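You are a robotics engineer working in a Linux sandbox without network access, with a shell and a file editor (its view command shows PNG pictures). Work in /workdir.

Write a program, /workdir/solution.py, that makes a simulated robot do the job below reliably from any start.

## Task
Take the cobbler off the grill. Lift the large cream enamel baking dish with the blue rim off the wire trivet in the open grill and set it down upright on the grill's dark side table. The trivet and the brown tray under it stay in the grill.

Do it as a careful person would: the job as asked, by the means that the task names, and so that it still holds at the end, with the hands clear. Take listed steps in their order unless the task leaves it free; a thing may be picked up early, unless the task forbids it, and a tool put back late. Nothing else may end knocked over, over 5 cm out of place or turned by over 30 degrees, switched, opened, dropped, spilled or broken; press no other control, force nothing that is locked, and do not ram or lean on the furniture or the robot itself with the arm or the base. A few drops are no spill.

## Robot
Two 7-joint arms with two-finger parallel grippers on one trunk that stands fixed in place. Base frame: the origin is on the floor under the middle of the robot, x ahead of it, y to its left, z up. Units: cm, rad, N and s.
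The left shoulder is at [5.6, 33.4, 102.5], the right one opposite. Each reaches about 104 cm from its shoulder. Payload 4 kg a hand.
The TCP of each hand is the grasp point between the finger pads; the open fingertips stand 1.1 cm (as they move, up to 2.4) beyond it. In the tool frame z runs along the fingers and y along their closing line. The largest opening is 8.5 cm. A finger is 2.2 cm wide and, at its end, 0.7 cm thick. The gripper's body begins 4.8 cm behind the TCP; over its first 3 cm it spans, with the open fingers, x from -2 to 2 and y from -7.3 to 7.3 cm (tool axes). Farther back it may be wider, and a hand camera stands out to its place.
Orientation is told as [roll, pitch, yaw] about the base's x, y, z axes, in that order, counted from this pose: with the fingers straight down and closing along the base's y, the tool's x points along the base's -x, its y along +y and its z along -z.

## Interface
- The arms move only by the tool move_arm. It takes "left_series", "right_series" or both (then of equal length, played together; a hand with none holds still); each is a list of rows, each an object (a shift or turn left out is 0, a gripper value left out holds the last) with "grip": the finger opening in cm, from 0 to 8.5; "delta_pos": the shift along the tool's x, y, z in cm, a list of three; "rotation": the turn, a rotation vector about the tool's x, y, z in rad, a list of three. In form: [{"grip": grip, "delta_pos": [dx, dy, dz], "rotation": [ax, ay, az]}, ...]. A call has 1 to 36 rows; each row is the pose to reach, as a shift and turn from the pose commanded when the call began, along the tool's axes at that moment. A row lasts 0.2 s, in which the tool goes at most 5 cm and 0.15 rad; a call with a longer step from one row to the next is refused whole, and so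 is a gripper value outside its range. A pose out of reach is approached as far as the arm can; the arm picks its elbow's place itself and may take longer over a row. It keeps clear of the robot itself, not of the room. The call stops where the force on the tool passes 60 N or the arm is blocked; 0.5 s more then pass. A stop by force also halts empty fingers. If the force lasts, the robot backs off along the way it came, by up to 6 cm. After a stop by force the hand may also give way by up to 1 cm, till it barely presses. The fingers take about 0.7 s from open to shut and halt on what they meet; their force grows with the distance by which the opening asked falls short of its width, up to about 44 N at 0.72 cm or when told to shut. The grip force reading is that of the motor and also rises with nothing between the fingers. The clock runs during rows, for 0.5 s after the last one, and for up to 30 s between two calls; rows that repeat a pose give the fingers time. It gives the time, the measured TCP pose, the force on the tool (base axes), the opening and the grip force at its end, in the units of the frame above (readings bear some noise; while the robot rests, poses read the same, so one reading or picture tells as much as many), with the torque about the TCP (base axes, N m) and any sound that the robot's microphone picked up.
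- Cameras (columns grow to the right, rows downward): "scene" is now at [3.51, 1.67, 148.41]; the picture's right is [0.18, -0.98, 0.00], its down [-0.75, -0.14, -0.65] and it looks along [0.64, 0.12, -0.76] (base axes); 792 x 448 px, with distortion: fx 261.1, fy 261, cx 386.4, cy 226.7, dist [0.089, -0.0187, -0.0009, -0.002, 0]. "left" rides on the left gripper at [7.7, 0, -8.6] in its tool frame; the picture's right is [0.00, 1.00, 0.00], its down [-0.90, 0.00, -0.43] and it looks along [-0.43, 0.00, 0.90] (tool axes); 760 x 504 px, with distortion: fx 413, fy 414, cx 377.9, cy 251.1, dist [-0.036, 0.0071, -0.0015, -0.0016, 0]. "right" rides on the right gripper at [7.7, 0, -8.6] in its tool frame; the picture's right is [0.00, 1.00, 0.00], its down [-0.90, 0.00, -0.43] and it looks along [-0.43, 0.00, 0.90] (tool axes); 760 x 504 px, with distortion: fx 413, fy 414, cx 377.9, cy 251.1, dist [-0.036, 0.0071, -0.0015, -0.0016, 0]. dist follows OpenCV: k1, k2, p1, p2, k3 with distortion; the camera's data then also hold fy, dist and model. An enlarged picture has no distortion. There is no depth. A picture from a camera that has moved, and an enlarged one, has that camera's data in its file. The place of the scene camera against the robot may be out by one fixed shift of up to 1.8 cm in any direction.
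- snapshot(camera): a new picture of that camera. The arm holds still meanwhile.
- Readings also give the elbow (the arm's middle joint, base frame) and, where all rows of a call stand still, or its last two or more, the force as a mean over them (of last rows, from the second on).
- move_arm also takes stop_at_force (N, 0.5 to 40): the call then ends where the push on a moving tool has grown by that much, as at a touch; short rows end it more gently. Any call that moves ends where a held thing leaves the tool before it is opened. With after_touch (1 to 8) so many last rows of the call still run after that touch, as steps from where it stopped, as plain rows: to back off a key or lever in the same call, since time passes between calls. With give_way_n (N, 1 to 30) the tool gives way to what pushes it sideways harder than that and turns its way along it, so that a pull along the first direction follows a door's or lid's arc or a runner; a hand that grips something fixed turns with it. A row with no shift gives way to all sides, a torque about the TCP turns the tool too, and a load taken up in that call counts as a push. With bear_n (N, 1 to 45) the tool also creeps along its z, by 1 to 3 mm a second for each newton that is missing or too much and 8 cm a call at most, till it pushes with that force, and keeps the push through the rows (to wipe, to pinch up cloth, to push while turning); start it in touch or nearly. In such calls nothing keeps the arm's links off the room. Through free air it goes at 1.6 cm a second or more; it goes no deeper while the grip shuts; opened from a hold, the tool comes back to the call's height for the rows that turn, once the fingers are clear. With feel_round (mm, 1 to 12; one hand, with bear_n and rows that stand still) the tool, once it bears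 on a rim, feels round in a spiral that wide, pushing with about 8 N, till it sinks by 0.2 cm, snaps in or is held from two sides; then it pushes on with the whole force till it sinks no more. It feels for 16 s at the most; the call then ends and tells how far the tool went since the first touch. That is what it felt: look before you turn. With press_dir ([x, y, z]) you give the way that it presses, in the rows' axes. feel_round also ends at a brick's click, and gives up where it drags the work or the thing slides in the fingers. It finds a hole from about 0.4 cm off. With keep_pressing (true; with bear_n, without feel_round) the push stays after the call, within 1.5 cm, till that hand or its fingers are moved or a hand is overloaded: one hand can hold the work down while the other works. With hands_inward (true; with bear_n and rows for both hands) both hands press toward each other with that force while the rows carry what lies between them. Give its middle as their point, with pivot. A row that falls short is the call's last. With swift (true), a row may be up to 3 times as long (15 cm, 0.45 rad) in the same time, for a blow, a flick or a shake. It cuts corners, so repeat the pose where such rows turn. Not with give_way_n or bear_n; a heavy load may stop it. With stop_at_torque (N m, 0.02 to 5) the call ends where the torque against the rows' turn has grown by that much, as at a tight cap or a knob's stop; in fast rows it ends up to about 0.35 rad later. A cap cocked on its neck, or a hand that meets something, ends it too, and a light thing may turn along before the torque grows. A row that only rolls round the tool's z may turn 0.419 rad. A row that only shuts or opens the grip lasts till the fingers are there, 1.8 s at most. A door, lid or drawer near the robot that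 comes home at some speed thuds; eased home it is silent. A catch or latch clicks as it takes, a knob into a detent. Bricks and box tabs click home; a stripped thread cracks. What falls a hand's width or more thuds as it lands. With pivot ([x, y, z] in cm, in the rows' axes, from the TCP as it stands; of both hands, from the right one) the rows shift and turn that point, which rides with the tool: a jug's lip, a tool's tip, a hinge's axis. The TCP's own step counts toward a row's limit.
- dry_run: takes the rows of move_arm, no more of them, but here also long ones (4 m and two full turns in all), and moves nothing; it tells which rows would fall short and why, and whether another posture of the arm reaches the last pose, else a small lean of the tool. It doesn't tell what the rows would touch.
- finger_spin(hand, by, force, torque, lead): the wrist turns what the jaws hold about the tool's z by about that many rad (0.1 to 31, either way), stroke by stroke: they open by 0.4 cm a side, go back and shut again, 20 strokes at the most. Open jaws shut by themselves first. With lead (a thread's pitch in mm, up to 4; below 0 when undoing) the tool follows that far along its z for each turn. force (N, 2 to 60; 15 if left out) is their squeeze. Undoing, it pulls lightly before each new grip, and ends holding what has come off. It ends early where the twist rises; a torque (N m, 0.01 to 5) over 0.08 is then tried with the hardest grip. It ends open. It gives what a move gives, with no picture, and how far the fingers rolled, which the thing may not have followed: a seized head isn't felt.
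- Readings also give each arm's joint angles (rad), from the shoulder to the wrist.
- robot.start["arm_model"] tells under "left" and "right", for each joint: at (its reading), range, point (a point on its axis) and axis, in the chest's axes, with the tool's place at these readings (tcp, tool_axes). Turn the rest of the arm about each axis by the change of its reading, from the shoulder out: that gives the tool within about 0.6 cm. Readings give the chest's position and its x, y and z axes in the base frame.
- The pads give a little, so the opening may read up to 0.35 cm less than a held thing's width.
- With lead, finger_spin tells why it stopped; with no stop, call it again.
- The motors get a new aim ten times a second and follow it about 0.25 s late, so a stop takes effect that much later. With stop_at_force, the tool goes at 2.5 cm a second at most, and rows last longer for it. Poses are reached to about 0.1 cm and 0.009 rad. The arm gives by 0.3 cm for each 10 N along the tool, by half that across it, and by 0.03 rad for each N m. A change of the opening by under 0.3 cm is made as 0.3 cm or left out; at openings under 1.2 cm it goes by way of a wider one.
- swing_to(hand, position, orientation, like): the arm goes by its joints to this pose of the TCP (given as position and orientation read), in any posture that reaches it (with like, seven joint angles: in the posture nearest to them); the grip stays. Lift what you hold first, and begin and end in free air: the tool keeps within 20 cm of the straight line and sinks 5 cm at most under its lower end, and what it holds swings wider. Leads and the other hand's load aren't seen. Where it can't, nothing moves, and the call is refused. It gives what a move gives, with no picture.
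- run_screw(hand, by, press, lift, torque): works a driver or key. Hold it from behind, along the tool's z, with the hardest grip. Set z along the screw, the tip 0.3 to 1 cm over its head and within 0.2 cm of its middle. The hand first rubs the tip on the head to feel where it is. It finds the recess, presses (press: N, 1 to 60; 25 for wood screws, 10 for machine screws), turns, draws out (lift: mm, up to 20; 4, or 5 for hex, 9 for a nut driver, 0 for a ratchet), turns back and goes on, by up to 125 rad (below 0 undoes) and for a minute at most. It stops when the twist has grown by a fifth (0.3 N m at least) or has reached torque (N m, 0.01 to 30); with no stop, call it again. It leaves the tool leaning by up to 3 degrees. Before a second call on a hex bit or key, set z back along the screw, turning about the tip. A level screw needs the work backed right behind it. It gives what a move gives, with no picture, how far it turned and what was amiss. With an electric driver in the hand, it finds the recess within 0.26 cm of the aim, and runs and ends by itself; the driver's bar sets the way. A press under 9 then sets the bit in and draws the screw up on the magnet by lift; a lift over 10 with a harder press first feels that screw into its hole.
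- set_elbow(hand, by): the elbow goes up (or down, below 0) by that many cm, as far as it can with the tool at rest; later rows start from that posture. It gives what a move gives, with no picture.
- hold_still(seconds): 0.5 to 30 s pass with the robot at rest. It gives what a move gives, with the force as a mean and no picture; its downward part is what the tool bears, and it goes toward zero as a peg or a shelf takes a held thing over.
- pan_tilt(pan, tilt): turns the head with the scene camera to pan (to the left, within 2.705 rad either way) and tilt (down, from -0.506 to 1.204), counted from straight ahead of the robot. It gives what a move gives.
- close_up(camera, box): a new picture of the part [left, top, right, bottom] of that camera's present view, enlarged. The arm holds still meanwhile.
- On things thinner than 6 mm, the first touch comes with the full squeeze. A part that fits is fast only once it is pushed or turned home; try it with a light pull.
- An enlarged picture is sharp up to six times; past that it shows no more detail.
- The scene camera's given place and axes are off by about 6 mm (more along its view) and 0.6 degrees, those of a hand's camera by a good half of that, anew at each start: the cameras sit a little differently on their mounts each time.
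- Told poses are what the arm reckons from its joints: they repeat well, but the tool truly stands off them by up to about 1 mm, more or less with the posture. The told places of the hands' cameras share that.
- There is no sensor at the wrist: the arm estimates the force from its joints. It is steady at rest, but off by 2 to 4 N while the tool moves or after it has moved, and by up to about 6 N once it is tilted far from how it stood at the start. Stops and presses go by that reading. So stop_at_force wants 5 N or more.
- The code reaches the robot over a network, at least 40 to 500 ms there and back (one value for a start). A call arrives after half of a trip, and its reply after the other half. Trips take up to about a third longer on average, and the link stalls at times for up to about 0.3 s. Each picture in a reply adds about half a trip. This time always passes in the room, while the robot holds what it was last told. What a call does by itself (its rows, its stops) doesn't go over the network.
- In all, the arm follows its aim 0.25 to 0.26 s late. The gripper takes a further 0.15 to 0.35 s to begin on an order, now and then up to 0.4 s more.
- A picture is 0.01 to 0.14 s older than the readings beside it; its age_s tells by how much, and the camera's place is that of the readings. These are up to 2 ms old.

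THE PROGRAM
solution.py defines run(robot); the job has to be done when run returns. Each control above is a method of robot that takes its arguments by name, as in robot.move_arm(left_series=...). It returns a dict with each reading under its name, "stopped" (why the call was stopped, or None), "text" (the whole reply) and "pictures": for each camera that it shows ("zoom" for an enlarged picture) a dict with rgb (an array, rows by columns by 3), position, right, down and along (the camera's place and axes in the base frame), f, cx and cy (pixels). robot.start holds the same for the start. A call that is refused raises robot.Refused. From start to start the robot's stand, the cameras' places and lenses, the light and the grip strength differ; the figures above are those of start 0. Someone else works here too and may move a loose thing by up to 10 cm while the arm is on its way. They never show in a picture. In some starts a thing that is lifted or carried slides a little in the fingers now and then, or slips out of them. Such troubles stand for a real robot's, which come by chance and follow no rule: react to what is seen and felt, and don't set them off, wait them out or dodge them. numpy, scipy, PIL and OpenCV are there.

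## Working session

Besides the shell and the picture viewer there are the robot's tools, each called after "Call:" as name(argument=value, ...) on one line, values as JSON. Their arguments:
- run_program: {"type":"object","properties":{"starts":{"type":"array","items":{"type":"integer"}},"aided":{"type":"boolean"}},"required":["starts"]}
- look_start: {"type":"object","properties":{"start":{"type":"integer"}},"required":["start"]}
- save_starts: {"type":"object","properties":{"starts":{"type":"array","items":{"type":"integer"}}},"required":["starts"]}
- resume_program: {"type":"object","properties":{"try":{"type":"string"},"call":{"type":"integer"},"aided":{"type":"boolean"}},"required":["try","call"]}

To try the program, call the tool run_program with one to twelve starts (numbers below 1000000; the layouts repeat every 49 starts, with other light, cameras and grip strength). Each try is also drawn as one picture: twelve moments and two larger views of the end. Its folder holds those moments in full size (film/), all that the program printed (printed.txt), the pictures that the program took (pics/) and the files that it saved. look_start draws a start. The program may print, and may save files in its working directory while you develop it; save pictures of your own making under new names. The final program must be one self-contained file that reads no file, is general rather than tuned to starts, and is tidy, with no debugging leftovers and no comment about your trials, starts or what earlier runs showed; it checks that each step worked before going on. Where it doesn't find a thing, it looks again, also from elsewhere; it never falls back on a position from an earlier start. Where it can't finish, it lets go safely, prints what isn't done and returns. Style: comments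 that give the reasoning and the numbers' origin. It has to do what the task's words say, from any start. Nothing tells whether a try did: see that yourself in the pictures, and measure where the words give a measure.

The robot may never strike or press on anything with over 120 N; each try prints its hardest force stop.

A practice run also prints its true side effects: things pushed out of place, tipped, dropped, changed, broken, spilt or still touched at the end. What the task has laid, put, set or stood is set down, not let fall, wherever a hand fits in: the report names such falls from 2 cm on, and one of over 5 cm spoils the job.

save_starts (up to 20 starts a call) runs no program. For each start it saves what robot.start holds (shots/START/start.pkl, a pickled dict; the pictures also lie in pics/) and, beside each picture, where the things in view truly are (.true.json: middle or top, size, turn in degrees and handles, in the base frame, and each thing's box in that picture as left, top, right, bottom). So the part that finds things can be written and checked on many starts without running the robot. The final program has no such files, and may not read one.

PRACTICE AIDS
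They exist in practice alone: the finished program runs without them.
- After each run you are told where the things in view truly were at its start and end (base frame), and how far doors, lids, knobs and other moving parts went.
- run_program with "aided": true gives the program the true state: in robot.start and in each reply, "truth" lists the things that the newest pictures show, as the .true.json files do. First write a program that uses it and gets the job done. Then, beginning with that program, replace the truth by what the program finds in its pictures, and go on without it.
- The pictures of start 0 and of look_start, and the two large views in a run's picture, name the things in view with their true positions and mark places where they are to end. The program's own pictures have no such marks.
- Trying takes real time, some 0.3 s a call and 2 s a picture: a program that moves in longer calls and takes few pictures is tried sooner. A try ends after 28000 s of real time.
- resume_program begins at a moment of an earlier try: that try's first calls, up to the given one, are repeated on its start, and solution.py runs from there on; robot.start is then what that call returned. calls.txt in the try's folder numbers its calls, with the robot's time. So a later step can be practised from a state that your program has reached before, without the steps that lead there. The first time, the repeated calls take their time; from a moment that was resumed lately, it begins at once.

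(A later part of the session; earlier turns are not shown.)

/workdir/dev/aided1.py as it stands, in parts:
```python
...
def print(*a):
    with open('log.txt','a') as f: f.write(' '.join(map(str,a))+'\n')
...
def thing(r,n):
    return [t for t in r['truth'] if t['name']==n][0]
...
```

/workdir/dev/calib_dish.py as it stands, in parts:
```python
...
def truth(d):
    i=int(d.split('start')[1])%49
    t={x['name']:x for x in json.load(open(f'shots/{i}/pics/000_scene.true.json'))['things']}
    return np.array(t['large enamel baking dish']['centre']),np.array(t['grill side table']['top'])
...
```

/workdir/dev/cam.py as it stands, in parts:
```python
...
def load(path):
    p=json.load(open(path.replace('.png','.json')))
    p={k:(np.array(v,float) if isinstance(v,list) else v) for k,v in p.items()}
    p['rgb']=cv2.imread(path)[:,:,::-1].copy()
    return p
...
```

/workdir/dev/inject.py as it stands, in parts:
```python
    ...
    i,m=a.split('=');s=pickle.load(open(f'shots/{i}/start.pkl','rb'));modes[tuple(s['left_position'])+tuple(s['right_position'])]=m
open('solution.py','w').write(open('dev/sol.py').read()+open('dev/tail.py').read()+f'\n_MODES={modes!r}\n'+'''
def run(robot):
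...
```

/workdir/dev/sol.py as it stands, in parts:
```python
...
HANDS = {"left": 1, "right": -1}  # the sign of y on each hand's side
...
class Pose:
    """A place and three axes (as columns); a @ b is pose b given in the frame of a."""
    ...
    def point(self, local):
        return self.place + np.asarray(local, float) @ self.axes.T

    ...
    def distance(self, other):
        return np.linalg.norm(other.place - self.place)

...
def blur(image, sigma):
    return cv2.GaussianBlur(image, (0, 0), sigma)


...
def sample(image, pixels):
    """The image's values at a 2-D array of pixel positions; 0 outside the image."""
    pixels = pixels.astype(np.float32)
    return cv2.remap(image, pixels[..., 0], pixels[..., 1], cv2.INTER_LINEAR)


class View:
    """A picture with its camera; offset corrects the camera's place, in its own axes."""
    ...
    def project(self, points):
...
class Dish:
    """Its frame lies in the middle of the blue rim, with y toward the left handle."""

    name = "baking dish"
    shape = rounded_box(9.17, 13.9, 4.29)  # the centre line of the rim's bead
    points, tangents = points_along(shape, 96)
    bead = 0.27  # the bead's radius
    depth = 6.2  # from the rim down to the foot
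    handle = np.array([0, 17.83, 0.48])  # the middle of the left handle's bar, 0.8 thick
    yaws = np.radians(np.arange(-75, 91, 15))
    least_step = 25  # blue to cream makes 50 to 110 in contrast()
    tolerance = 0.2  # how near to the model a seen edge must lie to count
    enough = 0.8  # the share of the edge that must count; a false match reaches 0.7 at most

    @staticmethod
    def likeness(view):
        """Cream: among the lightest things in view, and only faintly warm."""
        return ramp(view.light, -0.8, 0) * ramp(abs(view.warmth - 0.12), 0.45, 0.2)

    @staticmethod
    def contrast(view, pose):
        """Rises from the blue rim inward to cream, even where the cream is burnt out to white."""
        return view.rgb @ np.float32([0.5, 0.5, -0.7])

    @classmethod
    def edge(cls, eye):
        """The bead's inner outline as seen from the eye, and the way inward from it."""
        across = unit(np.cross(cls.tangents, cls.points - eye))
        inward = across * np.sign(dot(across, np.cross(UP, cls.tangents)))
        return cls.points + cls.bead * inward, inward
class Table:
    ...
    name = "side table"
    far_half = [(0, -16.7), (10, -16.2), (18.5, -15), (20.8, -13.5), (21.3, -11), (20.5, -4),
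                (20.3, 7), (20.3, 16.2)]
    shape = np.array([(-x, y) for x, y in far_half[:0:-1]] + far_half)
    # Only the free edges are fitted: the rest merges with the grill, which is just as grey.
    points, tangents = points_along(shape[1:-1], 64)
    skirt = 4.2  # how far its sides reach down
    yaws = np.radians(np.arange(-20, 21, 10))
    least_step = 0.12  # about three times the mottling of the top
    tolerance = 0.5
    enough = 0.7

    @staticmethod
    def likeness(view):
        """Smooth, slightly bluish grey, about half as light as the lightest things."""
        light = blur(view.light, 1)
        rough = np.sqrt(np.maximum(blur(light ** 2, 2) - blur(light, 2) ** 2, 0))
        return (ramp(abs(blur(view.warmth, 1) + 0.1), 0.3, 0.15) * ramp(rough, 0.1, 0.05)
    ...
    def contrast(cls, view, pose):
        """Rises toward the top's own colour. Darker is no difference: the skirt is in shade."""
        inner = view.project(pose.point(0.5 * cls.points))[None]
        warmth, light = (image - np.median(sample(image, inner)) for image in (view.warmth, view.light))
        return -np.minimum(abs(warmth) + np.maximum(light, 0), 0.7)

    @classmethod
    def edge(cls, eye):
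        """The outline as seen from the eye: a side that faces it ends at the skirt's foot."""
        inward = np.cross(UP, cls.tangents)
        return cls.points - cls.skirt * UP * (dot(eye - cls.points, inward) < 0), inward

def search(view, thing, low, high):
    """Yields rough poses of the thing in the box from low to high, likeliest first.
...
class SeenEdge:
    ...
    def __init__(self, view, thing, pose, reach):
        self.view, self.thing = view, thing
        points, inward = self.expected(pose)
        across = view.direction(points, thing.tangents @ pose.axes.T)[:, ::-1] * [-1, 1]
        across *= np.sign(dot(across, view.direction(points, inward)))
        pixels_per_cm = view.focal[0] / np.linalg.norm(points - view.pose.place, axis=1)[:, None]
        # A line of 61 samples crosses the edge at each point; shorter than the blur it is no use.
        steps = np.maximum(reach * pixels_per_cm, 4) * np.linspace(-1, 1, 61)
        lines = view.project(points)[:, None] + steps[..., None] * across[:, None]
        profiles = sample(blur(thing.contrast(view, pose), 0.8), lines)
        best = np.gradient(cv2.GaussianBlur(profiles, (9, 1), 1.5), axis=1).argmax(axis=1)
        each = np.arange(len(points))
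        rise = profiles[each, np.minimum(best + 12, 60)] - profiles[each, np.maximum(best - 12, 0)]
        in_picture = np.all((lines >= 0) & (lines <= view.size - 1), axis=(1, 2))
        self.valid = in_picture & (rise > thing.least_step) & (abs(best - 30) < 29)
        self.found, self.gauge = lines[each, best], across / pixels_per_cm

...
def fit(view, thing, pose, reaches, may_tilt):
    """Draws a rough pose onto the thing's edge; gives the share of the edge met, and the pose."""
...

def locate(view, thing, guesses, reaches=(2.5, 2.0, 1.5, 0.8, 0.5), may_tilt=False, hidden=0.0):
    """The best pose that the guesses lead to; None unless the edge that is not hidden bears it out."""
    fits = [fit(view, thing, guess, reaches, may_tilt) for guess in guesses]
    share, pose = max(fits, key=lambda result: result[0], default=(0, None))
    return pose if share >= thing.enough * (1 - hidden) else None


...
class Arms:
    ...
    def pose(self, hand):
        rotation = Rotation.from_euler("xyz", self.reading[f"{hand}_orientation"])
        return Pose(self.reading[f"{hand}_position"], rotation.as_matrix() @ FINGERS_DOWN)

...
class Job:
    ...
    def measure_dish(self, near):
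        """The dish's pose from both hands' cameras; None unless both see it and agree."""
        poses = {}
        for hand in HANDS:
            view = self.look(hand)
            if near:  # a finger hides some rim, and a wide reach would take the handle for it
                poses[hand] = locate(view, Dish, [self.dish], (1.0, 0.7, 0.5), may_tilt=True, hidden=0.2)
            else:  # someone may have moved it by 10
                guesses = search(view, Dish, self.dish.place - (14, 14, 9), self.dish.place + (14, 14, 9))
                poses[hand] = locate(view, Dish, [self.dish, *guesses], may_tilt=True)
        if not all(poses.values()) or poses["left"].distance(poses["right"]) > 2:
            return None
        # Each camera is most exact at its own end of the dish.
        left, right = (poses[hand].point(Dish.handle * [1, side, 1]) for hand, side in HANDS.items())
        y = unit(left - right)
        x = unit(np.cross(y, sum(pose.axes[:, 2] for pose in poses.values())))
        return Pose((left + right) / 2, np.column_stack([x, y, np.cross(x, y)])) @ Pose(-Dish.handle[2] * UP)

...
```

View /workdir/dev/m0.png

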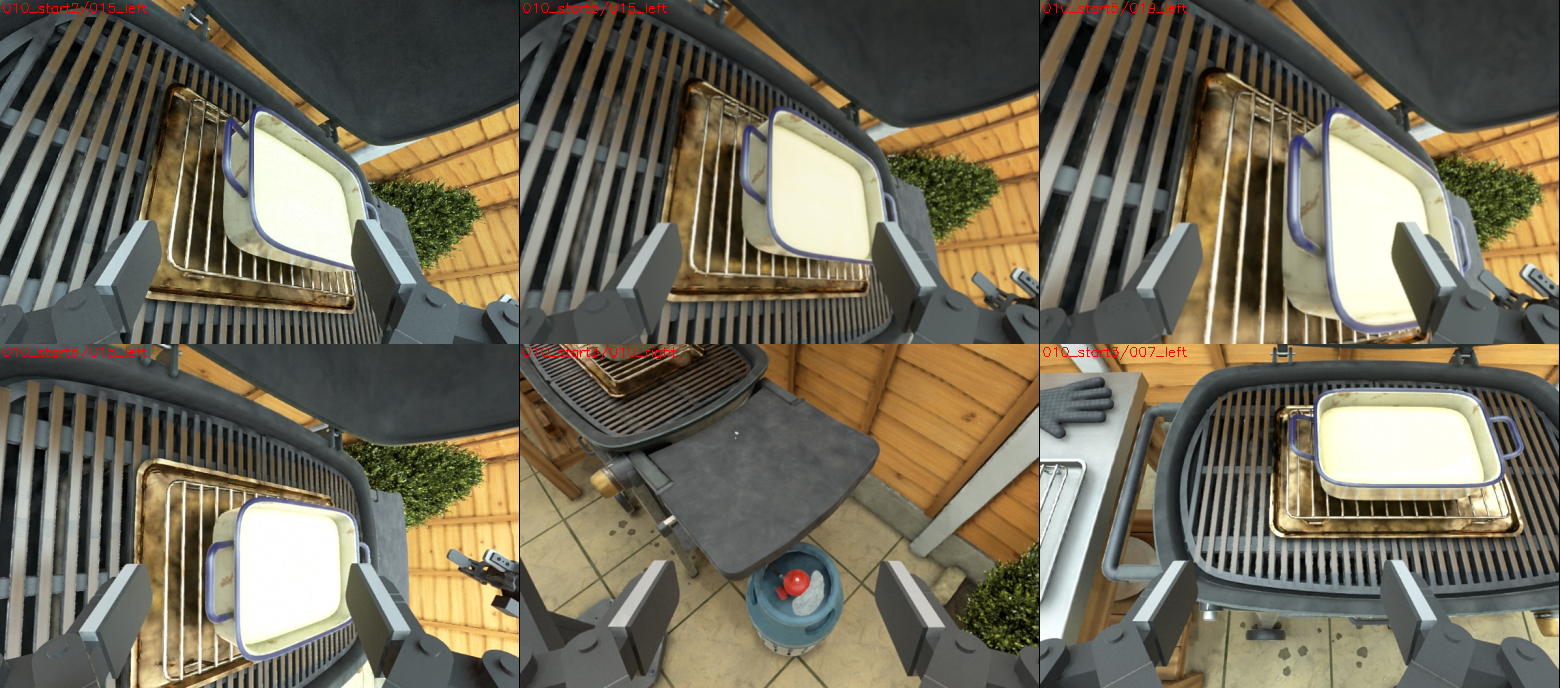

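```bash
cd /workdir; cat > dev/t7.py <<'EOF'
import sys,glob,pickle,time;sys.path.insert(0,'dev')
from sol import *
from cam import load
from calib_dish import truth
np.set_printoptions(suppress=True,linewidth=220,precision=2)
O=pickle.load(open('dev/off.pkl','rb'))
items=[]
for d in sorted(glob.glob('runs/00[78]_*')+['runs/010_start2','runs/010_start5']):
    c,t=truth(d);c=np.r_[c[:2],98.72];i=int(d.split('start')[1])
    for h,sg in HANDS.items():
        F=sorted(glob.glob(f'{d}/pics/*_{h}.png'))[1+(h=='right'):]
        items.append(('far',F[0],O[i,h],c,sg))
        if '010_start2' not in d: items.append(('near',F[1],O[i,h],c,sg))
    if i!=48: items.append(('zoom',sorted(glob.glob(d+'/pics/*_zoom.png'))[0],np.zeros(3),c,1))
for k,step in((.7,25),(.85,25),(.9,20),(.9,25)):
    Dish.contrast=staticmethod(lambda view,pose:view.rgb@np.float32([.5,.5,-k]));Dish.least_step=step
    E={};W=[]
    for name,f,o,c,sg in items:
        V=View(load(f),o);H=Dish.handle*[1,sg,1]
        sh,p=fit(V,Dish,Pose(c),(1,.7,.5) if name=='near' else (2.5,2,1.5,.8,.5),name!='zoom');E.setdefault(name,[]).append(np.r_[(p.point(H)-c-H)*[1,sg,1],sh])
        if name=='far':
            sh,q=fit(V,Dish,Pose(c+[1,-4.3*sg,-4.9]),(1,.7,.5),True)
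            if q.distance(p)>2: W.append(sh)
    print(k,step,'batter',np.sort(W)[-4:])
    for n,v in E.items():
        v=np.array(v);print('  ',n,'mean',v.mean(0),'sd',v.std(0),'least shares',np.sort(v[:,3])[:7])
EOF
python dev/t7.py
```

```text
0.7 25 batter [0.67 0.69 0.71 0.8 ]
   far mean [0.03 0.11 0.05 0.95] sd [0.2  0.19 0.08 0.05] least shares [0.82 0.82 0.83 0.85 0.93 0.94 0.95]
   near mean [0.09 0.07 0.04 0.81] sd [0.17 0.17 0.07 0.01] least shares [0.76 0.77 0.8  0.8  0.81 0.81 0.81]
   zoom mean [-0.14 -0.26  1.27  1.  ] sd [0.63 0.58 0.57 0.01] least shares [0.98 0.99 0.99 1.   1.   1.   1.  ]
0.85 25 batter [0.48 0.48 0.65 0.71]
   far mean [0.02 0.12 0.07 0.95] sd [0.2  0.19 0.09 0.05] least shares [0.81 0.82 0.83 0.85 0.91 0.94 0.95]
   near mean [0.09 0.09 0.06 0.81] sd [0.17 0.17 0.07 0.01] least shares [0.76 0.77 0.79 0.8  0.8  0.81 0.81]
   zoom mean [-0.16 -0.27  1.29  1.  ] sd [0.63 0.58 0.57 0.01] least shares [0.98 0.99 0.99 1.   1.   1.   1.  ]
0.9 20 batter [0.62 0.68 0.68 0.68]
   far mean [0.02 0.13 0.08 0.94] sd [0.2  0.19 0.09 0.05] least shares [0.82 0.82 0.83 0.85 0.9  0.92 0.95]
   near mean [0.09 0.11 0.08 0.81] sd [0.18 0.17 0.08 0.02] least shares [0.71 0.76 0.77 0.78 0.79 0.8  0.8 ]
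   zoom mean [-0.18 -0.28  1.29  0.99] sd [0.64 0.58 0.58 0.01] least shares [0.97 0.98 0.99 0.99 1.   1.   1.  ]
0.9 25 batter [0.46 0.47 0.61 0.66]
   far mean [0.03 0.13 0.08 0.94] sd [0.2  0.19 0.09 0.05] least shares [0.81 0.82 0.83 0.85 0.9  0.91 0.92]
   near mean [0.09 0.1  0.08 0.8 ] sd [0.18 0.17 0.08 0.04] least shares [0.67 0.71 0.73 0.76 0.76 0.79 0.79]
   zoom mean [-0.18 -0.28  1.29  1.  ] sd [0.64 0.58 0.58 0.01] least shares [0.98 0.99 0.99 0.99 0.99 1.   1.  ]
```

```bash
cd /workdir; python - <<'EOF'
s=open('dev/t7.py').read()
s=s.replace("((.7,25),(.85,25),(.9,20),(.9,25))","((0,.12),(.15,.15),(.25,.2),(.15,.1))").replace("view.rgb@np.float32([.5,.5,-k])","np.float32(np.minimum(view.warmth,.2)+k*view.light)")
open('dev/t7b.py','w').write(s)
EOF
python dev/t7b.py
```

```text
0 0.12 batter [0.96 0.96 0.96 0.97]
   far mean [-0.74  3.88  1.05  0.6 ] sd [4.41 2.85 4.24 0.09] least shares [0.35 0.41 0.42 0.42 0.53 0.55 0.57]
   near mean [0.13 0.28 0.21 0.78] sd [0.21 0.16 0.1  0.04] least shares [0.65 0.71 0.71 0.72 0.73 0.75 0.76]
   zoom mean [-0.3  -0.33  1.4   0.97] sd [0.67 0.57 0.59 0.05] least shares [0.8  0.94 0.95 0.98 0.98 0.98 0.98]
0.15 0.15 batter [0.96 0.96 0.96 0.97]
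   far mean [0.1  0.93 0.05 0.85] sd [0.78 1.18 0.6  0.15] least shares [0.38 0.62 0.64 0.65 0.66 0.66 0.66]
   near mean [0.1  0.21 0.15 0.81] sd [0.18 0.17 0.08 0.02] least shares [0.75 0.76 0.77 0.78 0.79 0.79 0.79]
   zoom mean [-0.24 -0.31  1.36  1.  ] sd [0.64 0.57 0.57 0.01] least shares [0.98 0.99 0.99 1.   1.   1.   1.  ]
0.25 0.2 batter [0.44 0.47 0.47 0.49]
   far mean [ 0.58 -0.09 -0.19  0.88] sd [4.29 2.49 2.57 0.1 ] least shares [0.57 0.57 0.79 0.79 0.8  0.82 0.82]
   near mean [0.1  0.18 0.12 0.81] sd [0.18 0.16 0.08 0.03] least shares [0.7  0.76 0.77 0.79 0.8  0.8  0.8 ]
   zoom mean [-0.22 -0.3   1.34  0.99] sd [0.64 0.58 0.57 0.02] least shares [0.95 0.95 0.98 0.99 0.99 1.   1.  ]
0.15 0.1 batter [0.96 0.97 0.97 0.98]
   far mean [-0.04  0.63  0.09  0.89] sd [0.55 0.81 0.52 0.11] least shares [0.62 0.66 0.67 0.68 0.69 0.84 0.84]
   near mean [0.1  0.22 0.15 0.81] sd [0.18 0.16 0.09 0.01] least shares [0.77 0.77 0.79 0.79 0.8  0.8  0.8 ]
   zoom mean [-0.24 -0.31  1.36  1.  ] sd [0.64 0.57 0.57 0.01] least shares [0.98 0.99 0.99 0.99 1.   1.   1.  ]
```

```bash
cd /workdir; python - <<'EOF'
s=open('dev/t7.py').read()
s=s.replace("((.7,25),(.85,25),(.9,20),(.9,25))","(((.7,.7),20),((.8,.8),20),((.8,.7),20),((.75,.8),20))").replace("lambda view,pose:view.rgb@np.float32([.5,.5,-k])","lambda view,pose:cap(view,pose,*k)")
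s=s.replace("items=[]","""items=[]
def cap(view,pose,k,c):
    g=view.rgb@np.float32([.5,.5,-k])
    return np.minimum(g,np.float32(c*np.median(sample(g,view.project(pose.point(.5*Dish.points))[None]))))""")
open('dev/t7b.py','w').write(s)
EOF
python dev/t7b.py
```

```text
(0.7, 0.7) 20 batter [0.7  0.82 0.9  0.95]
   far mean [ 0.19  0.63 -0.25  0.81] sd [0.77 0.96 1.02 0.17] least shares [0.39 0.51 0.51 0.52 0.54 0.64 0.64]
   near mean [-0.01  0.2   0.06  0.73] sd [0.27 0.18 0.15 0.1 ] least shares [0.44 0.51 0.55 0.62 0.62 0.65 0.66]
   zoom mean [-0.23 -0.3   1.34  0.98] sd [0.62 0.57 0.56 0.04] least shares [0.86 0.95 0.95 0.97 0.97 0.99 0.99]
(0.8, 0.8) 20 batter [0.52 0.52 0.69 0.96]
   far mean [ 0.84  0.11 -0.47  0.89] sd [4.26 2.69 2.51 0.13] least shares [0.56 0.61 0.65 0.65 0.66 0.82 0.83]
   near mean [0.08 0.17 0.1  0.8 ] sd [0.17 0.18 0.08 0.04] least shares [0.61 0.75 0.76 0.8  0.8  0.8  0.8 ]
   zoom mean [-0.2  -0.29  1.31  1.  ] sd [0.63 0.57 0.56 0.  ] least shares [0.99 0.99 1.   1.   1.   1.   1.  ]
(0.8, 0.7) 20 batter [0.52 0.91 0.93 0.94]
   far mean [ 0.26  1.03 -0.29  0.81] sd [0.44 1.15 0.78 0.17] least shares [0.49 0.5  0.52 0.57 0.57 0.61 0.61]
   near mean [0.08 0.21 0.12 0.79] sd [0.22 0.17 0.08 0.07] least shares [0.54 0.58 0.69 0.74 0.79 0.79 0.79]
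   zoom mean [-0.23 -0.3   1.34  1.  ] sd [0.63 0.57 0.57 0.02] least shares [0.94 1.   1.   1.   1.   1.   1.  ]
(0.75, 0.8) 20 batter [0.48 0.49 0.51 0.52]
   far mean [-0.07  0.36  0.15  0.92] sd [0.45 0.52 0.35 0.08] least shares [0.64 0.65 0.82 0.83 0.85 0.92 0.93]
   near mean [0.07 0.16 0.09 0.81] sd [0.17 0.18 0.08 0.04] least shares [0.62 0.75 0.76 0.8  0.8  0.8  0.81]
   zoom mean [-0.19 -0.29  1.3   1.  ] sd [0.63 0.57 0.56 0.01] least shares [0.98 0.99 1.   1.   1.   1.   1.  ]
```

```bash
cd /workdir; python - <<'EOF'
s=open('dev/sol.py').read()
def rep(a,b):
    global s
    assert s.count(a)==1,(a,s.count(a));s=s.replace(a,b)
rep("    least_step = 25  # blue to cream makes 50 to 110 in contrast()\n","")
rep("    least_step = 0.12  # about three times the mottling of the top\n","")
rep("enough = 0.8  # the share of the edge that must count; a false match reaches 0.7 at most","enough = 0.65  # the share of the edge that must count; a finger may hide a quarter")
rep('''        return view.rgb @ np.float32([0.5, 0.5, -0.7])
''','''        return view.rgb @ np.float32([0.5, 0.5, -0.7])

    @staticmethod
    def is_edge(rise, warming):
        """Blue to cream rises by 50 or more. The batter's edge rises too, but gets no warmer."""
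        return (rise > 25) & (warming > 0.05)
''')
rep('''        return -np.minimum(abs(warmth) + np.maximum(light, 0), 0.7)
''','''        return -np.minimum(abs(warmth) + np.maximum(light, 0), 0.7)

    @staticmethod
    def is_edge(rise, warming):
        """Three times the mottling of the top; what lies beyond it may have any colour."""
        return rise > 0.12
''')
rep('''        profiles = sample(blur(thing.contrast(view, pose), 0.8), lines)
        best = np.gradient(cv2.GaussianBlur(profiles, (9, 1), 1.5), axis=1).argmax(axis=1)
        each = np.arange(len(points))
        rise = profiles[each, np.minimum(best + 12, 60)] - profiles[each, np.maximum(best - 12, 0)]
''','''        contrast, warmth = (sample(blur(image, 0.8), lines)
                            for image in (thing.contrast(view, pose), view.warmth))
        best = np.gradient(cv2.GaussianBlur(contrast, (9, 1), 1.5), axis=1).argmax(axis=1)
        each = np.arange(len(points))
        rise, warming = (profile[each, np.minimum(best + 12, 60)] - profile[each, np.maximum(best - 12, 0)]
                         for profile in (contrast, warmth))
''')
rep("(rise > thing.least_step)","thing.is_edge(rise, warming)")
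rep('''may_tilt=False, hidden=0.0):
    """The best pose that the guesses lead to; None unless the edge that is not hidden bears it out."""''','''may_tilt=False):
    """The best pose that the guesses lead to; None unless the picture bears it out."""''')
rep("thing.enough * (1 - hidden)","thing.enough")
rep('''            if near:  # a finger hides some rim, and a wide reach would take the handle for it
                poses[hand] = locate(view, Dish, [self.dish], (1.0, 0.7, 0.5), may_tilt=True, hidden=0.2)
''','''            if near:  # from here a wide reach would take the blue handle for the rim
                poses[hand] = locate(view, Dish, [self.dish], reaches=(1.0, 0.7, 0.5), may_tilt=True)
''')
open('dev/sol.py','w').write(s)
t=open('dev/t7.py').read()
t=t.replace("((.7,25),(.85,25),(.9,20),(.9,25))","((.7,25),)")
t=t.replace("            if q.distance(p)>2: W.append(sh)","""            if q.distance(p)>2: W.append(sh)
            g=c+np.random.uniform(-7,7,3)*[1,1,.3]
            for gs in search(V,Dish,g-[14,14,9],g+[14,14,9]):
                sh,q=fit(V,Dish,gs,(2.5,2,1.5,.8,.5),True)
                if q.distance(p)>2: W.append(sh)""")
open('dev/t7b.py','w').write(t)
EOF
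python dev/t7b.py
```

```text
0.7 25 batter [0.69 0.69 0.7  0.72]
   far mean [0.04 0.11 0.05 0.95] sd [0.2  0.19 0.08 0.05] least shares [0.82 0.82 0.83 0.85 0.93 0.93 0.94]
   near mean [0.1  0.07 0.04 0.81] sd [0.17 0.17 0.07 0.01] least shares [0.76 0.77 0.8  0.8  0.81 0.81 0.81]
   zoom mean [-0.14 -0.27  1.27  1.  ] sd [0.63 0.58 0.57 0.01] least shares [0.98 0.99 1.   1.   1.   1.   1.  ]
```

```bash
cd /workdir; python dev/inject.py 2=slant:56 10=slip:1,left 11=slip:2,right 12=slip:3,left 4=slip:4,right 3=slip:1,left,right 1=slip:5,left
```

```text
(no output)
```

Call:
run_program(starts=[2,10,11,12,4,3,1], aided=true)

```text
start 2: the program ran to its end; ended at 93 s after 45 calls; force stops 0; side effects: none; picture: runs/011_start2/film.png
truly, at the start (base frame, cm): large enamel baking dish middle [65.5, 27.8, 96.1], turned -90.0 degrees; grill side table top [65.0, -31.0, 88.5], turned -90.0 degrees; igniter button middle [40.0, 60.0, 81.2], slid to -0.0 (shut 0.0, open 0.6); main burner knob middle [38.6, -9.4, 84.8], turned to 0.0 degrees (shut 0.0, open 160.0); side table bolt middle [44.6, -24.1, 83.2], slid to -0.0 (shut 0.0, open 8.6); middle burner knob middle [38.3, -2.9, 79.5], turned to 0.0 degrees (shut 0.0, open 160.0); cast-iron grate middle [65.5, 47.0, 88.2], turned -90.0 degrees
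truly, at the end (base frame, cm): large enamel baking dish middle [65.5, 27.8, 96.1], turned -90.0 degrees; grill side table top [65.0, -31.0, 88.5], turned -90.0 degrees; cast-iron grate middle [65.5, 8.6, 88.2], turned -90.0 degrees; cast-iron grate middle [65.5, 47.0, 88.2], turned -90.0 degrees; main burner knob middle [38.6, -9.4, 84.8], turned to 0.0 degrees (shut 0.0, open 160.0); igniter button middle [40.0, 60.0, 81.2], slid to -0.0 (shut 0.0, open 0.6); roasting trivet middle [65.5, 27.8, 90.9], turned -90.0 degrees; middle burner knob middle [38.3, -2.9, 79.5], turned to 0.0 degrees (shut 0.0, open 160.0); heat-shield tray middle [65.5, 27.8, 89.6], turned -90.0 degrees; side table bolt middle [44.6, -24.1, 83.2], slid to -0.0 (shut 0.0, open 8.6); folding side table middle [65.2, -31.1, 86.4], turned to 0.2 degrees (shut 88.0, open 0.0)
truly, parts that move: igniter button slides from 0 (shut) to 6 (open) mm: -0 at the start, -0 to -0 on the way, -0 at the end; main burner knob turns from 0 (shut) to 160 (open) degrees: 0 at the start, 0 to 0 on the way, 0 at the end; side table bolt slides from 0 (shut) to 86 (open) mm: -0 at the start, -0 to -0 on the way, -0 at the end; middle burner knob turns from 0 (shut) to 160 (open) degrees: 0 at the start, 0 to 0 on the way, 0 at the end; folding side table turns from 88 (shut) to 0 (open) degrees: 0.2 at the start, 0.2 to 0.2 on the way, 0.2 at the end; grease drawer slides from 0 (shut) to 240 (open) mm: 0 at the start, 0 to 0 on the way, 0 at the end
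Breaking off this attempt: the dish is no longer where it was seen.
Breaking off this attempt: the dish is no longer where it was seen.
Breaking off this attempt: the dish is no longer where it was seen.
Breaking off this attempt: the dish is no longer where it was seen.
Not done: the dish is not known to stand on the side table, as 4 attempts failed.

start 10: the program ran to its end; ended at 152 s after 66 calls; force stops 0; side effects: none; picture: runs/011_start10/film.png
truly, at the start (base frame, cm): large enamel baking dish middle [75.5, 32.8, 96.1], turned -90.0 degrees; grill side table top [75.0, -26.0, 88.5], turned -90.0 degrees; main burner knob middle [48.6, -4.4, 84.8], turned to 0.0 degrees (shut 0.0, open 160.0); side table bolt middle [54.6, -19.1, 83.2], slid to -0.0 (shut 0.0, open 8.6); igniter button middle [50.0, 65.0, 81.2], slid to -0.0 (shut 0.0, open 0.6); middle burner knob middle [48.3, 2.1, 79.5], turned to 0.0 degrees (shut 0.0, open 160.0); folding side table middle [75.2, -26.1, 86.4], turned to 0.2 degrees (shut 88.0, open 0.0)
truly, at the end (base frame, cm): large enamel baking dish middle [75.5, -27.3, 92.0], turned -91.0 degrees; grill side table top [75.0, -26.0, 88.5], turned -90.0 degrees; cast-iron grate middle [75.5, 13.6, 88.2], turned -90.0 degrees; main burner knob middle [48.6, -4.4, 84.8], turned to 0.0 degrees (shut 0.0, open 160.0); side table bolt middle [54.6, -19.1, 83.2], slid to 0.0 (shut 0.0, open 8.6); middle burner knob middle [48.3, 2.1, 79.5], turned to 0.0 degrees (shut 0.0, open 160.0); folding side table middle [75.2, -26.1, 86.4], turned to 0.2 degrees (shut 88.0, open 0.0); roasting trivet middle [75.5, 32.8, 90.9], turned -90.0 degrees; heat-shield tray middle [75.5, 32.8, 89.6], turned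 -90.0 degrees
truly, parts that move: main burner knob turns from 0 (shut) to 160 (open) degrees: 0 at the start, 0 to 0 on the way, 0 at the end; side table bolt slides from 0 (shut) to 86 (open) mm: -0 at the start, -0 to -0 on the way, 0 at the end; igniter button slides from 0 (shut) to 6 (open) mm: -0 at the start, -0 to -0 on the way, -0 at the end; middle burner knob turns from 0 (shut) to 160 (open) degrees: 0 at the start, 0 to 0 on the way, 0 at the end; folding side table turns from 88 (shut) to 0 (open) degrees: 0.2 at the start, 0.2 to 0.3 on the way, 0.2 at the end; grease drawer slides from 0 (shut) to 240 (open) mm: 0 at the start, 0 to 0 on the way, 0 at the end; grill lid turns from 0 (shut) to 88 (open) degrees: 88 at the start, 88 to 88 on the way, 88 at the end; gas regulator switch turns from 0 (shut) to 90 (open) degrees: 0 at the start, 0 to 0 on the way, 0 at the end
Breaking off this attempt: a handle slipped out.
Done: the dish stands on the side table and the hands are clear.

start 11: the program ran to its end; ended at 142 s after 59 calls; force stops 0; side effects: none; picture: runs/011_start11/film.png
truly, at the start (base frame, cm): large enamel baking dish middle [70.5, 22.8, 96.1], turned -90.0 degrees; grill side table top [70.0, -36.0, 88.5], turned -90.0 degrees; main burner knob middle [43.6, -14.4, 84.8], turned to 0.0 degrees (shut 0.0, open 160.0); side table bolt middle [49.6, -29.1, 83.2], slid to -0.0 (shut 0.0, open 8.6); igniter button middle [45.0, 55.0, 81.2], slid to -0.0 (shut 0.0, open 0.6); middle burner knob middle [43.3, -7.9, 79.5], turned to 0.0 degrees (shut 0.0, open 160.0); folding side table middle [70.2, -36.1, 86.4], turned to 0.2 degrees (shut 88.0, open 0.0)
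truly, at the end (base frame, cm): large enamel baking dish middle [69.9, -36.4, 92.0], turned -89.0 degrees; grill side table top [70.0, -36.0, 88.5], turned -90.0 degrees; cast-iron grate middle [70.5, 3.6, 88.2], turned -90.0 degrees; main burner knob middle [43.6, -14.4, 84.8], turned to 0.0 degrees (shut 0.0, open 160.0); middle burner knob middle [43.3, -7.9, 79.5], turned to 0.0 degrees (shut 0.0, open 160.0); side table bolt middle [49.6, -29.1, 83.2], slid to 0.0 (shut 0.0, open 8.6); folding side table middle [70.2, -36.1, 86.4], turned to 0.2 degrees (shut 88.0, open 0.0); roasting trivet middle [70.5, 22.8, 90.9], turned -90.0 degrees; heat-shield tray middle [70.5, 22.8, 89.6], turned -90.0 degrees
truly, parts that move: main burner knob turns from 0 (shut) to 160 (open) degrees: 0 at the start, 0 to 0 on the way, 0 at the end; side table bolt slides from 0 (shut) to 86 (open) mm: -0 at the start, -0 to -0 on the way, 0 at the end; igniter button slides from 0 (shut) to 6 (open) mm: -0 at the start, -0 to -0 on the way, -0 at the end; middle burner knob turns from 0 (shut) to 160 (open) degrees: 0 at the start, 0 to 0 on the way, 0 at the end; folding side table turns from 88 (shut) to 0 (open) degrees: 0.2 at the start, 0.2 to 0.2 on the way, 0.2 at the end; grease drawer slides from 0 (shut) to 240 (open) mm: 0 at the start, 0 to 0 on the way, 0 at the end; grill lid turns from 0 (shut) to 88 (open) degrees: 88 at the start, 88 to 88 on the way, 88 at the end; gas regulator switch turns from 0 (shut) to 90 (open) degrees: 0 at the start, 0 to 0 on the way, 0 at the end
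Breaking off this attempt: a handle slipped out.
Done: the dish stands on the side table and the hands are clear.

start 12: the program ran to its end; ended at 156 s after 68 calls; force stops 0; side effects: none; picture: runs/011_start12/film.png
truly, at the start (base frame, cm): large enamel baking dish middle [65.5, 27.8, 96.1], turned -90.0 degrees; grill side table top [65.0, -31.0, 88.5], turned -90.0 degrees; main burner knob middle [38.6, -9.4, 84.8], turned to 0.0 degrees (shut 0.0, open 160.0); side table bolt middle [44.6, -24.1, 83.2], slid to -0.0 (shut 0.0, open 8.6); igniter button middle [40.0, 60.0, 81.2], slid to -0.0 (shut 0.0, open 0.6); middle burner knob middle [38.3, -2.9, 79.5], turned to 0.0 degrees (shut 0.0, open 160.0)
truly, at the end (base frame, cm): large enamel baking dish middle [65.2, -1.8, 95.3], turned -89.0 degrees; grill side table top [65.0, -31.0, 88.5], turned -90.0 degrees; cast-iron grate middle [65.5, 47.0, 88.2], turned -90.0 degrees; igniter button middle [40.0, 60.0, 81.2], slid to -0.0 (shut 0.0, open 0.6); roasting trivet middle [65.4, 28.0, 91.0], turned -90.0 degrees
truly, parts that move: main burner knob turns from 0 (shut) to 160 (open) degrees: 0 at the start, 0 to 0 on the way, 0 at the end; side table bolt slides from 0 (shut) to 86 (open) mm: -0 at the start, -0 to -0 on the way, -0 at the end; igniter button slides from 0 (shut) to 6 (open) mm: -0 at the start, -0 to -0 on the way, -0 at the end; middle burner knob turns from 0 (shut) to 160 (open) degrees: 0 at the start, 0 to 0 on the way, 0 at the end; folding side table turns from 88 (shut) to 0 (open) degrees: 0.2 at the start, 0.2 to 0.2 on the way, 0.2 at the end; grease drawer slides from 0 (shut) to 240 (open) mm: 0 at the start, 0 to 0 on the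 way, 0 at the end; grill lid turns from 0 (shut) to 88 (open) degrees: 88 at the start, 88 to 88 on the way, 88 at the end
Breaking off this attempt: a handle slipped out.
Not done: the dish is not known to stand on the side table, as the hands' cameras could not make out the dish.

start 4: the program ran to its end; ended at 146 s after 60 calls; force stops 0; side effects: spilled 10 ml or g; something was spilt; picture: runs/011_start4/film.png
truly, at the start (base frame, cm): large enamel baking dish middle [70.5, 27.8, 96.1], turned -90.0 degrees; grill side table top [70.0, -31.0, 88.5], turned -90.0 degrees; igniter button middle [45.0, 60.0, 81.2], slid to -0.0 (shut 0.0, open 0.6); main burner knob middle [43.6, -9.4, 84.8], turned to 0.0 degrees (shut 0.0, open 160.0); side table bolt middle [49.6, -24.1, 83.2], slid to -0.0 (shut 0.0, open 8.6); middle burner knob middle [43.3, -2.9, 79.5], turned to 0.0 degrees (shut 0.0, open 160.0); folding side table middle [70.2, -31.1, 86.4], turned to 0.2 degrees (shut 88.0, open 0.0); cast-iron grate middle [70.5, 47.0, 88.2], turned -90.0 degrees
truly, at the end (base frame, cm): large enamel baking dish middle [70.1, -31.1, 92.0], turned -89.0 degrees; grill side table top [70.0, -31.0, 88.5], turned -90.0 degrees; cast-iron grate middle [70.5, 8.6, 88.2], turned -90.0 degrees; main burner knob middle [43.6, -9.4, 84.8], turned to 0.0 degrees (shut 0.0, open 160.0); middle burner knob middle [43.3, -2.9, 79.5], turned to 0.0 degrees (shut 0.0, open 160.0); side table bolt middle [49.6, -24.1, 83.2], slid to 0.01 (shut 0.0, open 8.6); folding side table middle [70.2, -31.1, 86.4], turned to 0.2 degrees (shut 88.0, open 0.0); roasting trivet middle [70.5, 27.8, 90.9], turned -90.0 degrees; heat-shield tray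 middle [70.5, 27.8, 89.6], turned -90.0 degrees
truly, parts that move: igniter button slides from 0 (shut) to 6 (open) mm: -0 at the start, -0 to -0 on the way, -0 at the end; main burner knob turns from 0 (shut) to 160 (open) degrees: 0 at the start, 0 to 0 on the way, 0 at the end; side table bolt slides from 0 (shut) to 86 (open) mm: -0 at the start, -0 to 0.1 on the way, 0.1 at the end; middle burner knob turns from 0 (shut) to 160 (open) degrees: 0 at the start, 0 to 0 on the way, 0 at the end; folding side table turns from 88 (shut) to 0 (open) degrees: 0.2 at the start, 0.2 to 0.2 on the way, 0.2 at the end; grease drawer slides from 0 (shut) to 240 (open) mm: 0 at the start, 0 to 0 on the way, 0 at the end; grill lid turns from 0 (shut) to 88 (open) degrees: 88 at the start, 88 to 88 on the way, 88 at the end; gas regulator switch turns from 0 (shut) to 90 (open) degrees: 0 at the start, 0 to 0 on the way, 0 at the end
Breaking off this attempt: a handle slipped out.
Done: the dish stands on the side table and the hands are clear.

start 3: the program ran to its end; ended at 451 s after 147 calls; force stops 0; side effects: none; picture: runs/011_start3/film.png
truly, at the start (base frame, cm): large enamel baking dish middle [70.5, 32.8, 96.1], turned -90.0 degrees; grill side table top [70.0, -26.0, 88.5], turned -90.0 degrees; igniter button middle [45.0, 65.0, 81.2], slid to -0.0 (shut 0.0, open 0.6); main burner knob middle [43.7, -4.4, 84.8], turned to 0.0 degrees (shut 0.0, open 160.0); side table bolt middle [49.6, -19.1, 83.2], slid to -0.0 (shut 0.0, open 8.6); middle burner knob middle [43.3, 2.1, 79.5], turned to 0.0 degrees (shut 0.0, open 160.0)
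truly, at the end (base frame, cm): large enamel baking dish middle [70.6, 35.3, 96.1], turned -88.0 degrees; grill side table top [70.0, -26.0, 88.5], turned -90.0 degrees; cast-iron grate middle [70.5, 13.6, 88.2], turned -90.0 degrees; cast-iron grate middle [70.5, 52.0, 88.2], turned -90.0 degrees; roasting trivet middle [70.5, 32.8, 90.9], turned -90.0 degrees; heat-shield tray middle [70.5, 32.8, 89.6], turned -90.0 degrees; igniter button middle [45.0, 65.0, 81.2], slid to -0.0 (shut 0.0, open 0.6); main burner knob middle [43.7, -4.4, 84.8], turned to 0.0 degrees (shut 0.0, open 160.0); middle burner knob middle [43.3, 2.1, 79.5], turned to 0.0 degrees (shut 0.0, open 160.0); side table bolt middle [49.6, -19.1, 83.2], slid to -0.0 (shut 0.0, open 8.6); folding side table middle [70.2, -26.1, 86.4], turned to 0.2 degrees (shut 88.0, open 0.0)
truly, parts that move: igniter button slides from 0 (shut) to 6 (open) mm: -0 at the start, -0 to -0 on the way, -0 at the end; main burner knob turns from 0 (shut) to 160 (open) degrees: 0 at the start, 0 to 0 on the way, 0 at the end; side table bolt slides from 0 (shut) to 86 (open) mm: -0 at the start, -0 to -0 on the way, -0 at the end; middle burner knob turns from 0 (shut) to 160 (open) degrees: 0 at the start, 0 to 0 on the way, 0 at the end; folding side table turns from 88 (shut) to 0 (open) degrees: 0.2 at the start, 0.2 to 0.2 on the way, 0.2 at the end; grease drawer slides from 0 (shut) to 240 (open) mm: 0 at the start, 0 to 0 on the way, 0 at the end; grill lid turns from 0 (shut) to 88 (open) degrees: 88 at the start, 88 to 88 on the way, 88 at the end; gas regulator switch turns from 0 (shut) to 90 (open) degrees: 0 at the start, 0 to 0 on the way, 0 at the end
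Breaking off this attempt: a handle slipped out.
Breaking off this attempt: nothing was felt under the dish.
Breaking off this attempt: nothing was felt under the dish.
Breaking off this attempt: nothing was felt under the dish.
Not done: the dish is not known to stand on the side table, as 4 attempts failed.

start 1: the program ran to its end; ended at 103 s after 48 calls; force stops 0; side effects: spilled 48 ml or g; something was spilt; picture: runs/011_start1/film.png
truly, at the start (base frame, cm): large enamel baking dish middle [70.5, 22.8, 96.1], turned -90.0 degrees; grill side table top [70.0, -36.0, 88.5], turned -90.0 degrees; igniter button middle [45.0, 55.0, 81.2], slid to -0.0 (shut 0.0, open 0.6); main burner knob middle [43.6, -14.4, 84.8], turned to 0.0 degrees (shut 0.0, open 160.0); side table bolt middle [49.6, -29.1, 83.2], slid to -0.0 (shut 0.0, open 8.6); middle burner knob middle [43.3, -7.9, 79.5], turned to 0.0 degrees (shut 0.0, open 160.0)
truly, at the end (base frame, cm): large enamel baking dish middle [69.6, -36.6, 92.0], turned -89.0 degrees; grill side table top [70.0, -36.0, 88.5], turned -90.0 degrees; cast-iron grate middle [70.5, 3.6, 88.2], turned -90.0 degrees; main burner knob middle [43.6, -14.4, 84.8], turned to 0.0 degrees (shut 0.0, open 160.0); middle burner knob middle [43.3, -7.9, 79.5], turned to 0.0 degrees (shut 0.0, open 160.0); side table bolt middle [49.6, -29.1, 83.2], slid to 0.0 (shut 0.0, open 8.6); folding side table middle [70.2, -36.1, 86.4], turned to 0.2 degrees (shut 88.0, open 0.0); roasting trivet middle [70.5, 22.8, 90.9], turned -90.0 degrees; heat-shield tray middle [70.5, 22.8, 89.6], turned -90.0 degrees
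truly, parts that move: igniter button slides from 0 (shut) to 6 (open) mm: -0 at the start, -0 to -0 on the way, -0 at the end; main burner knob turns from 0 (shut) to 160 (open) degrees: 0 at the start, 0 to 0 on the way, 0 at the end; side table bolt slides from 0 (shut) to 86 (open) mm: -0 at the start, -0 to -0 on the way, 0 at the end; middle burner knob turns from 0 (shut) to 160 (open) degrees: 0 at the start, 0 to 0 on the way, 0 at the end; folding side table turns from 88 (shut) to 0 (open) degrees: 0.2 at the start, 0.2 to 0.2 on the way, 0.2 at the end; grease drawer slides from 0 (shut) to 240 (open) mm: 0 at the start, 0 to 0 on the way, 0 at the end; grill lid turns from 0 (shut) to 88 (open) degrees: 88 at the start, 88 to 88 on the way, 88 at the end; gas regulator switch turns from 0 (shut) to 90 (open) degrees: 0 at the start, 0 to 0 on the way, 0 at the end
Breaking off this attempt: a handle slipped out.
Done: the dish stands on the side table and the hands are clear.
```

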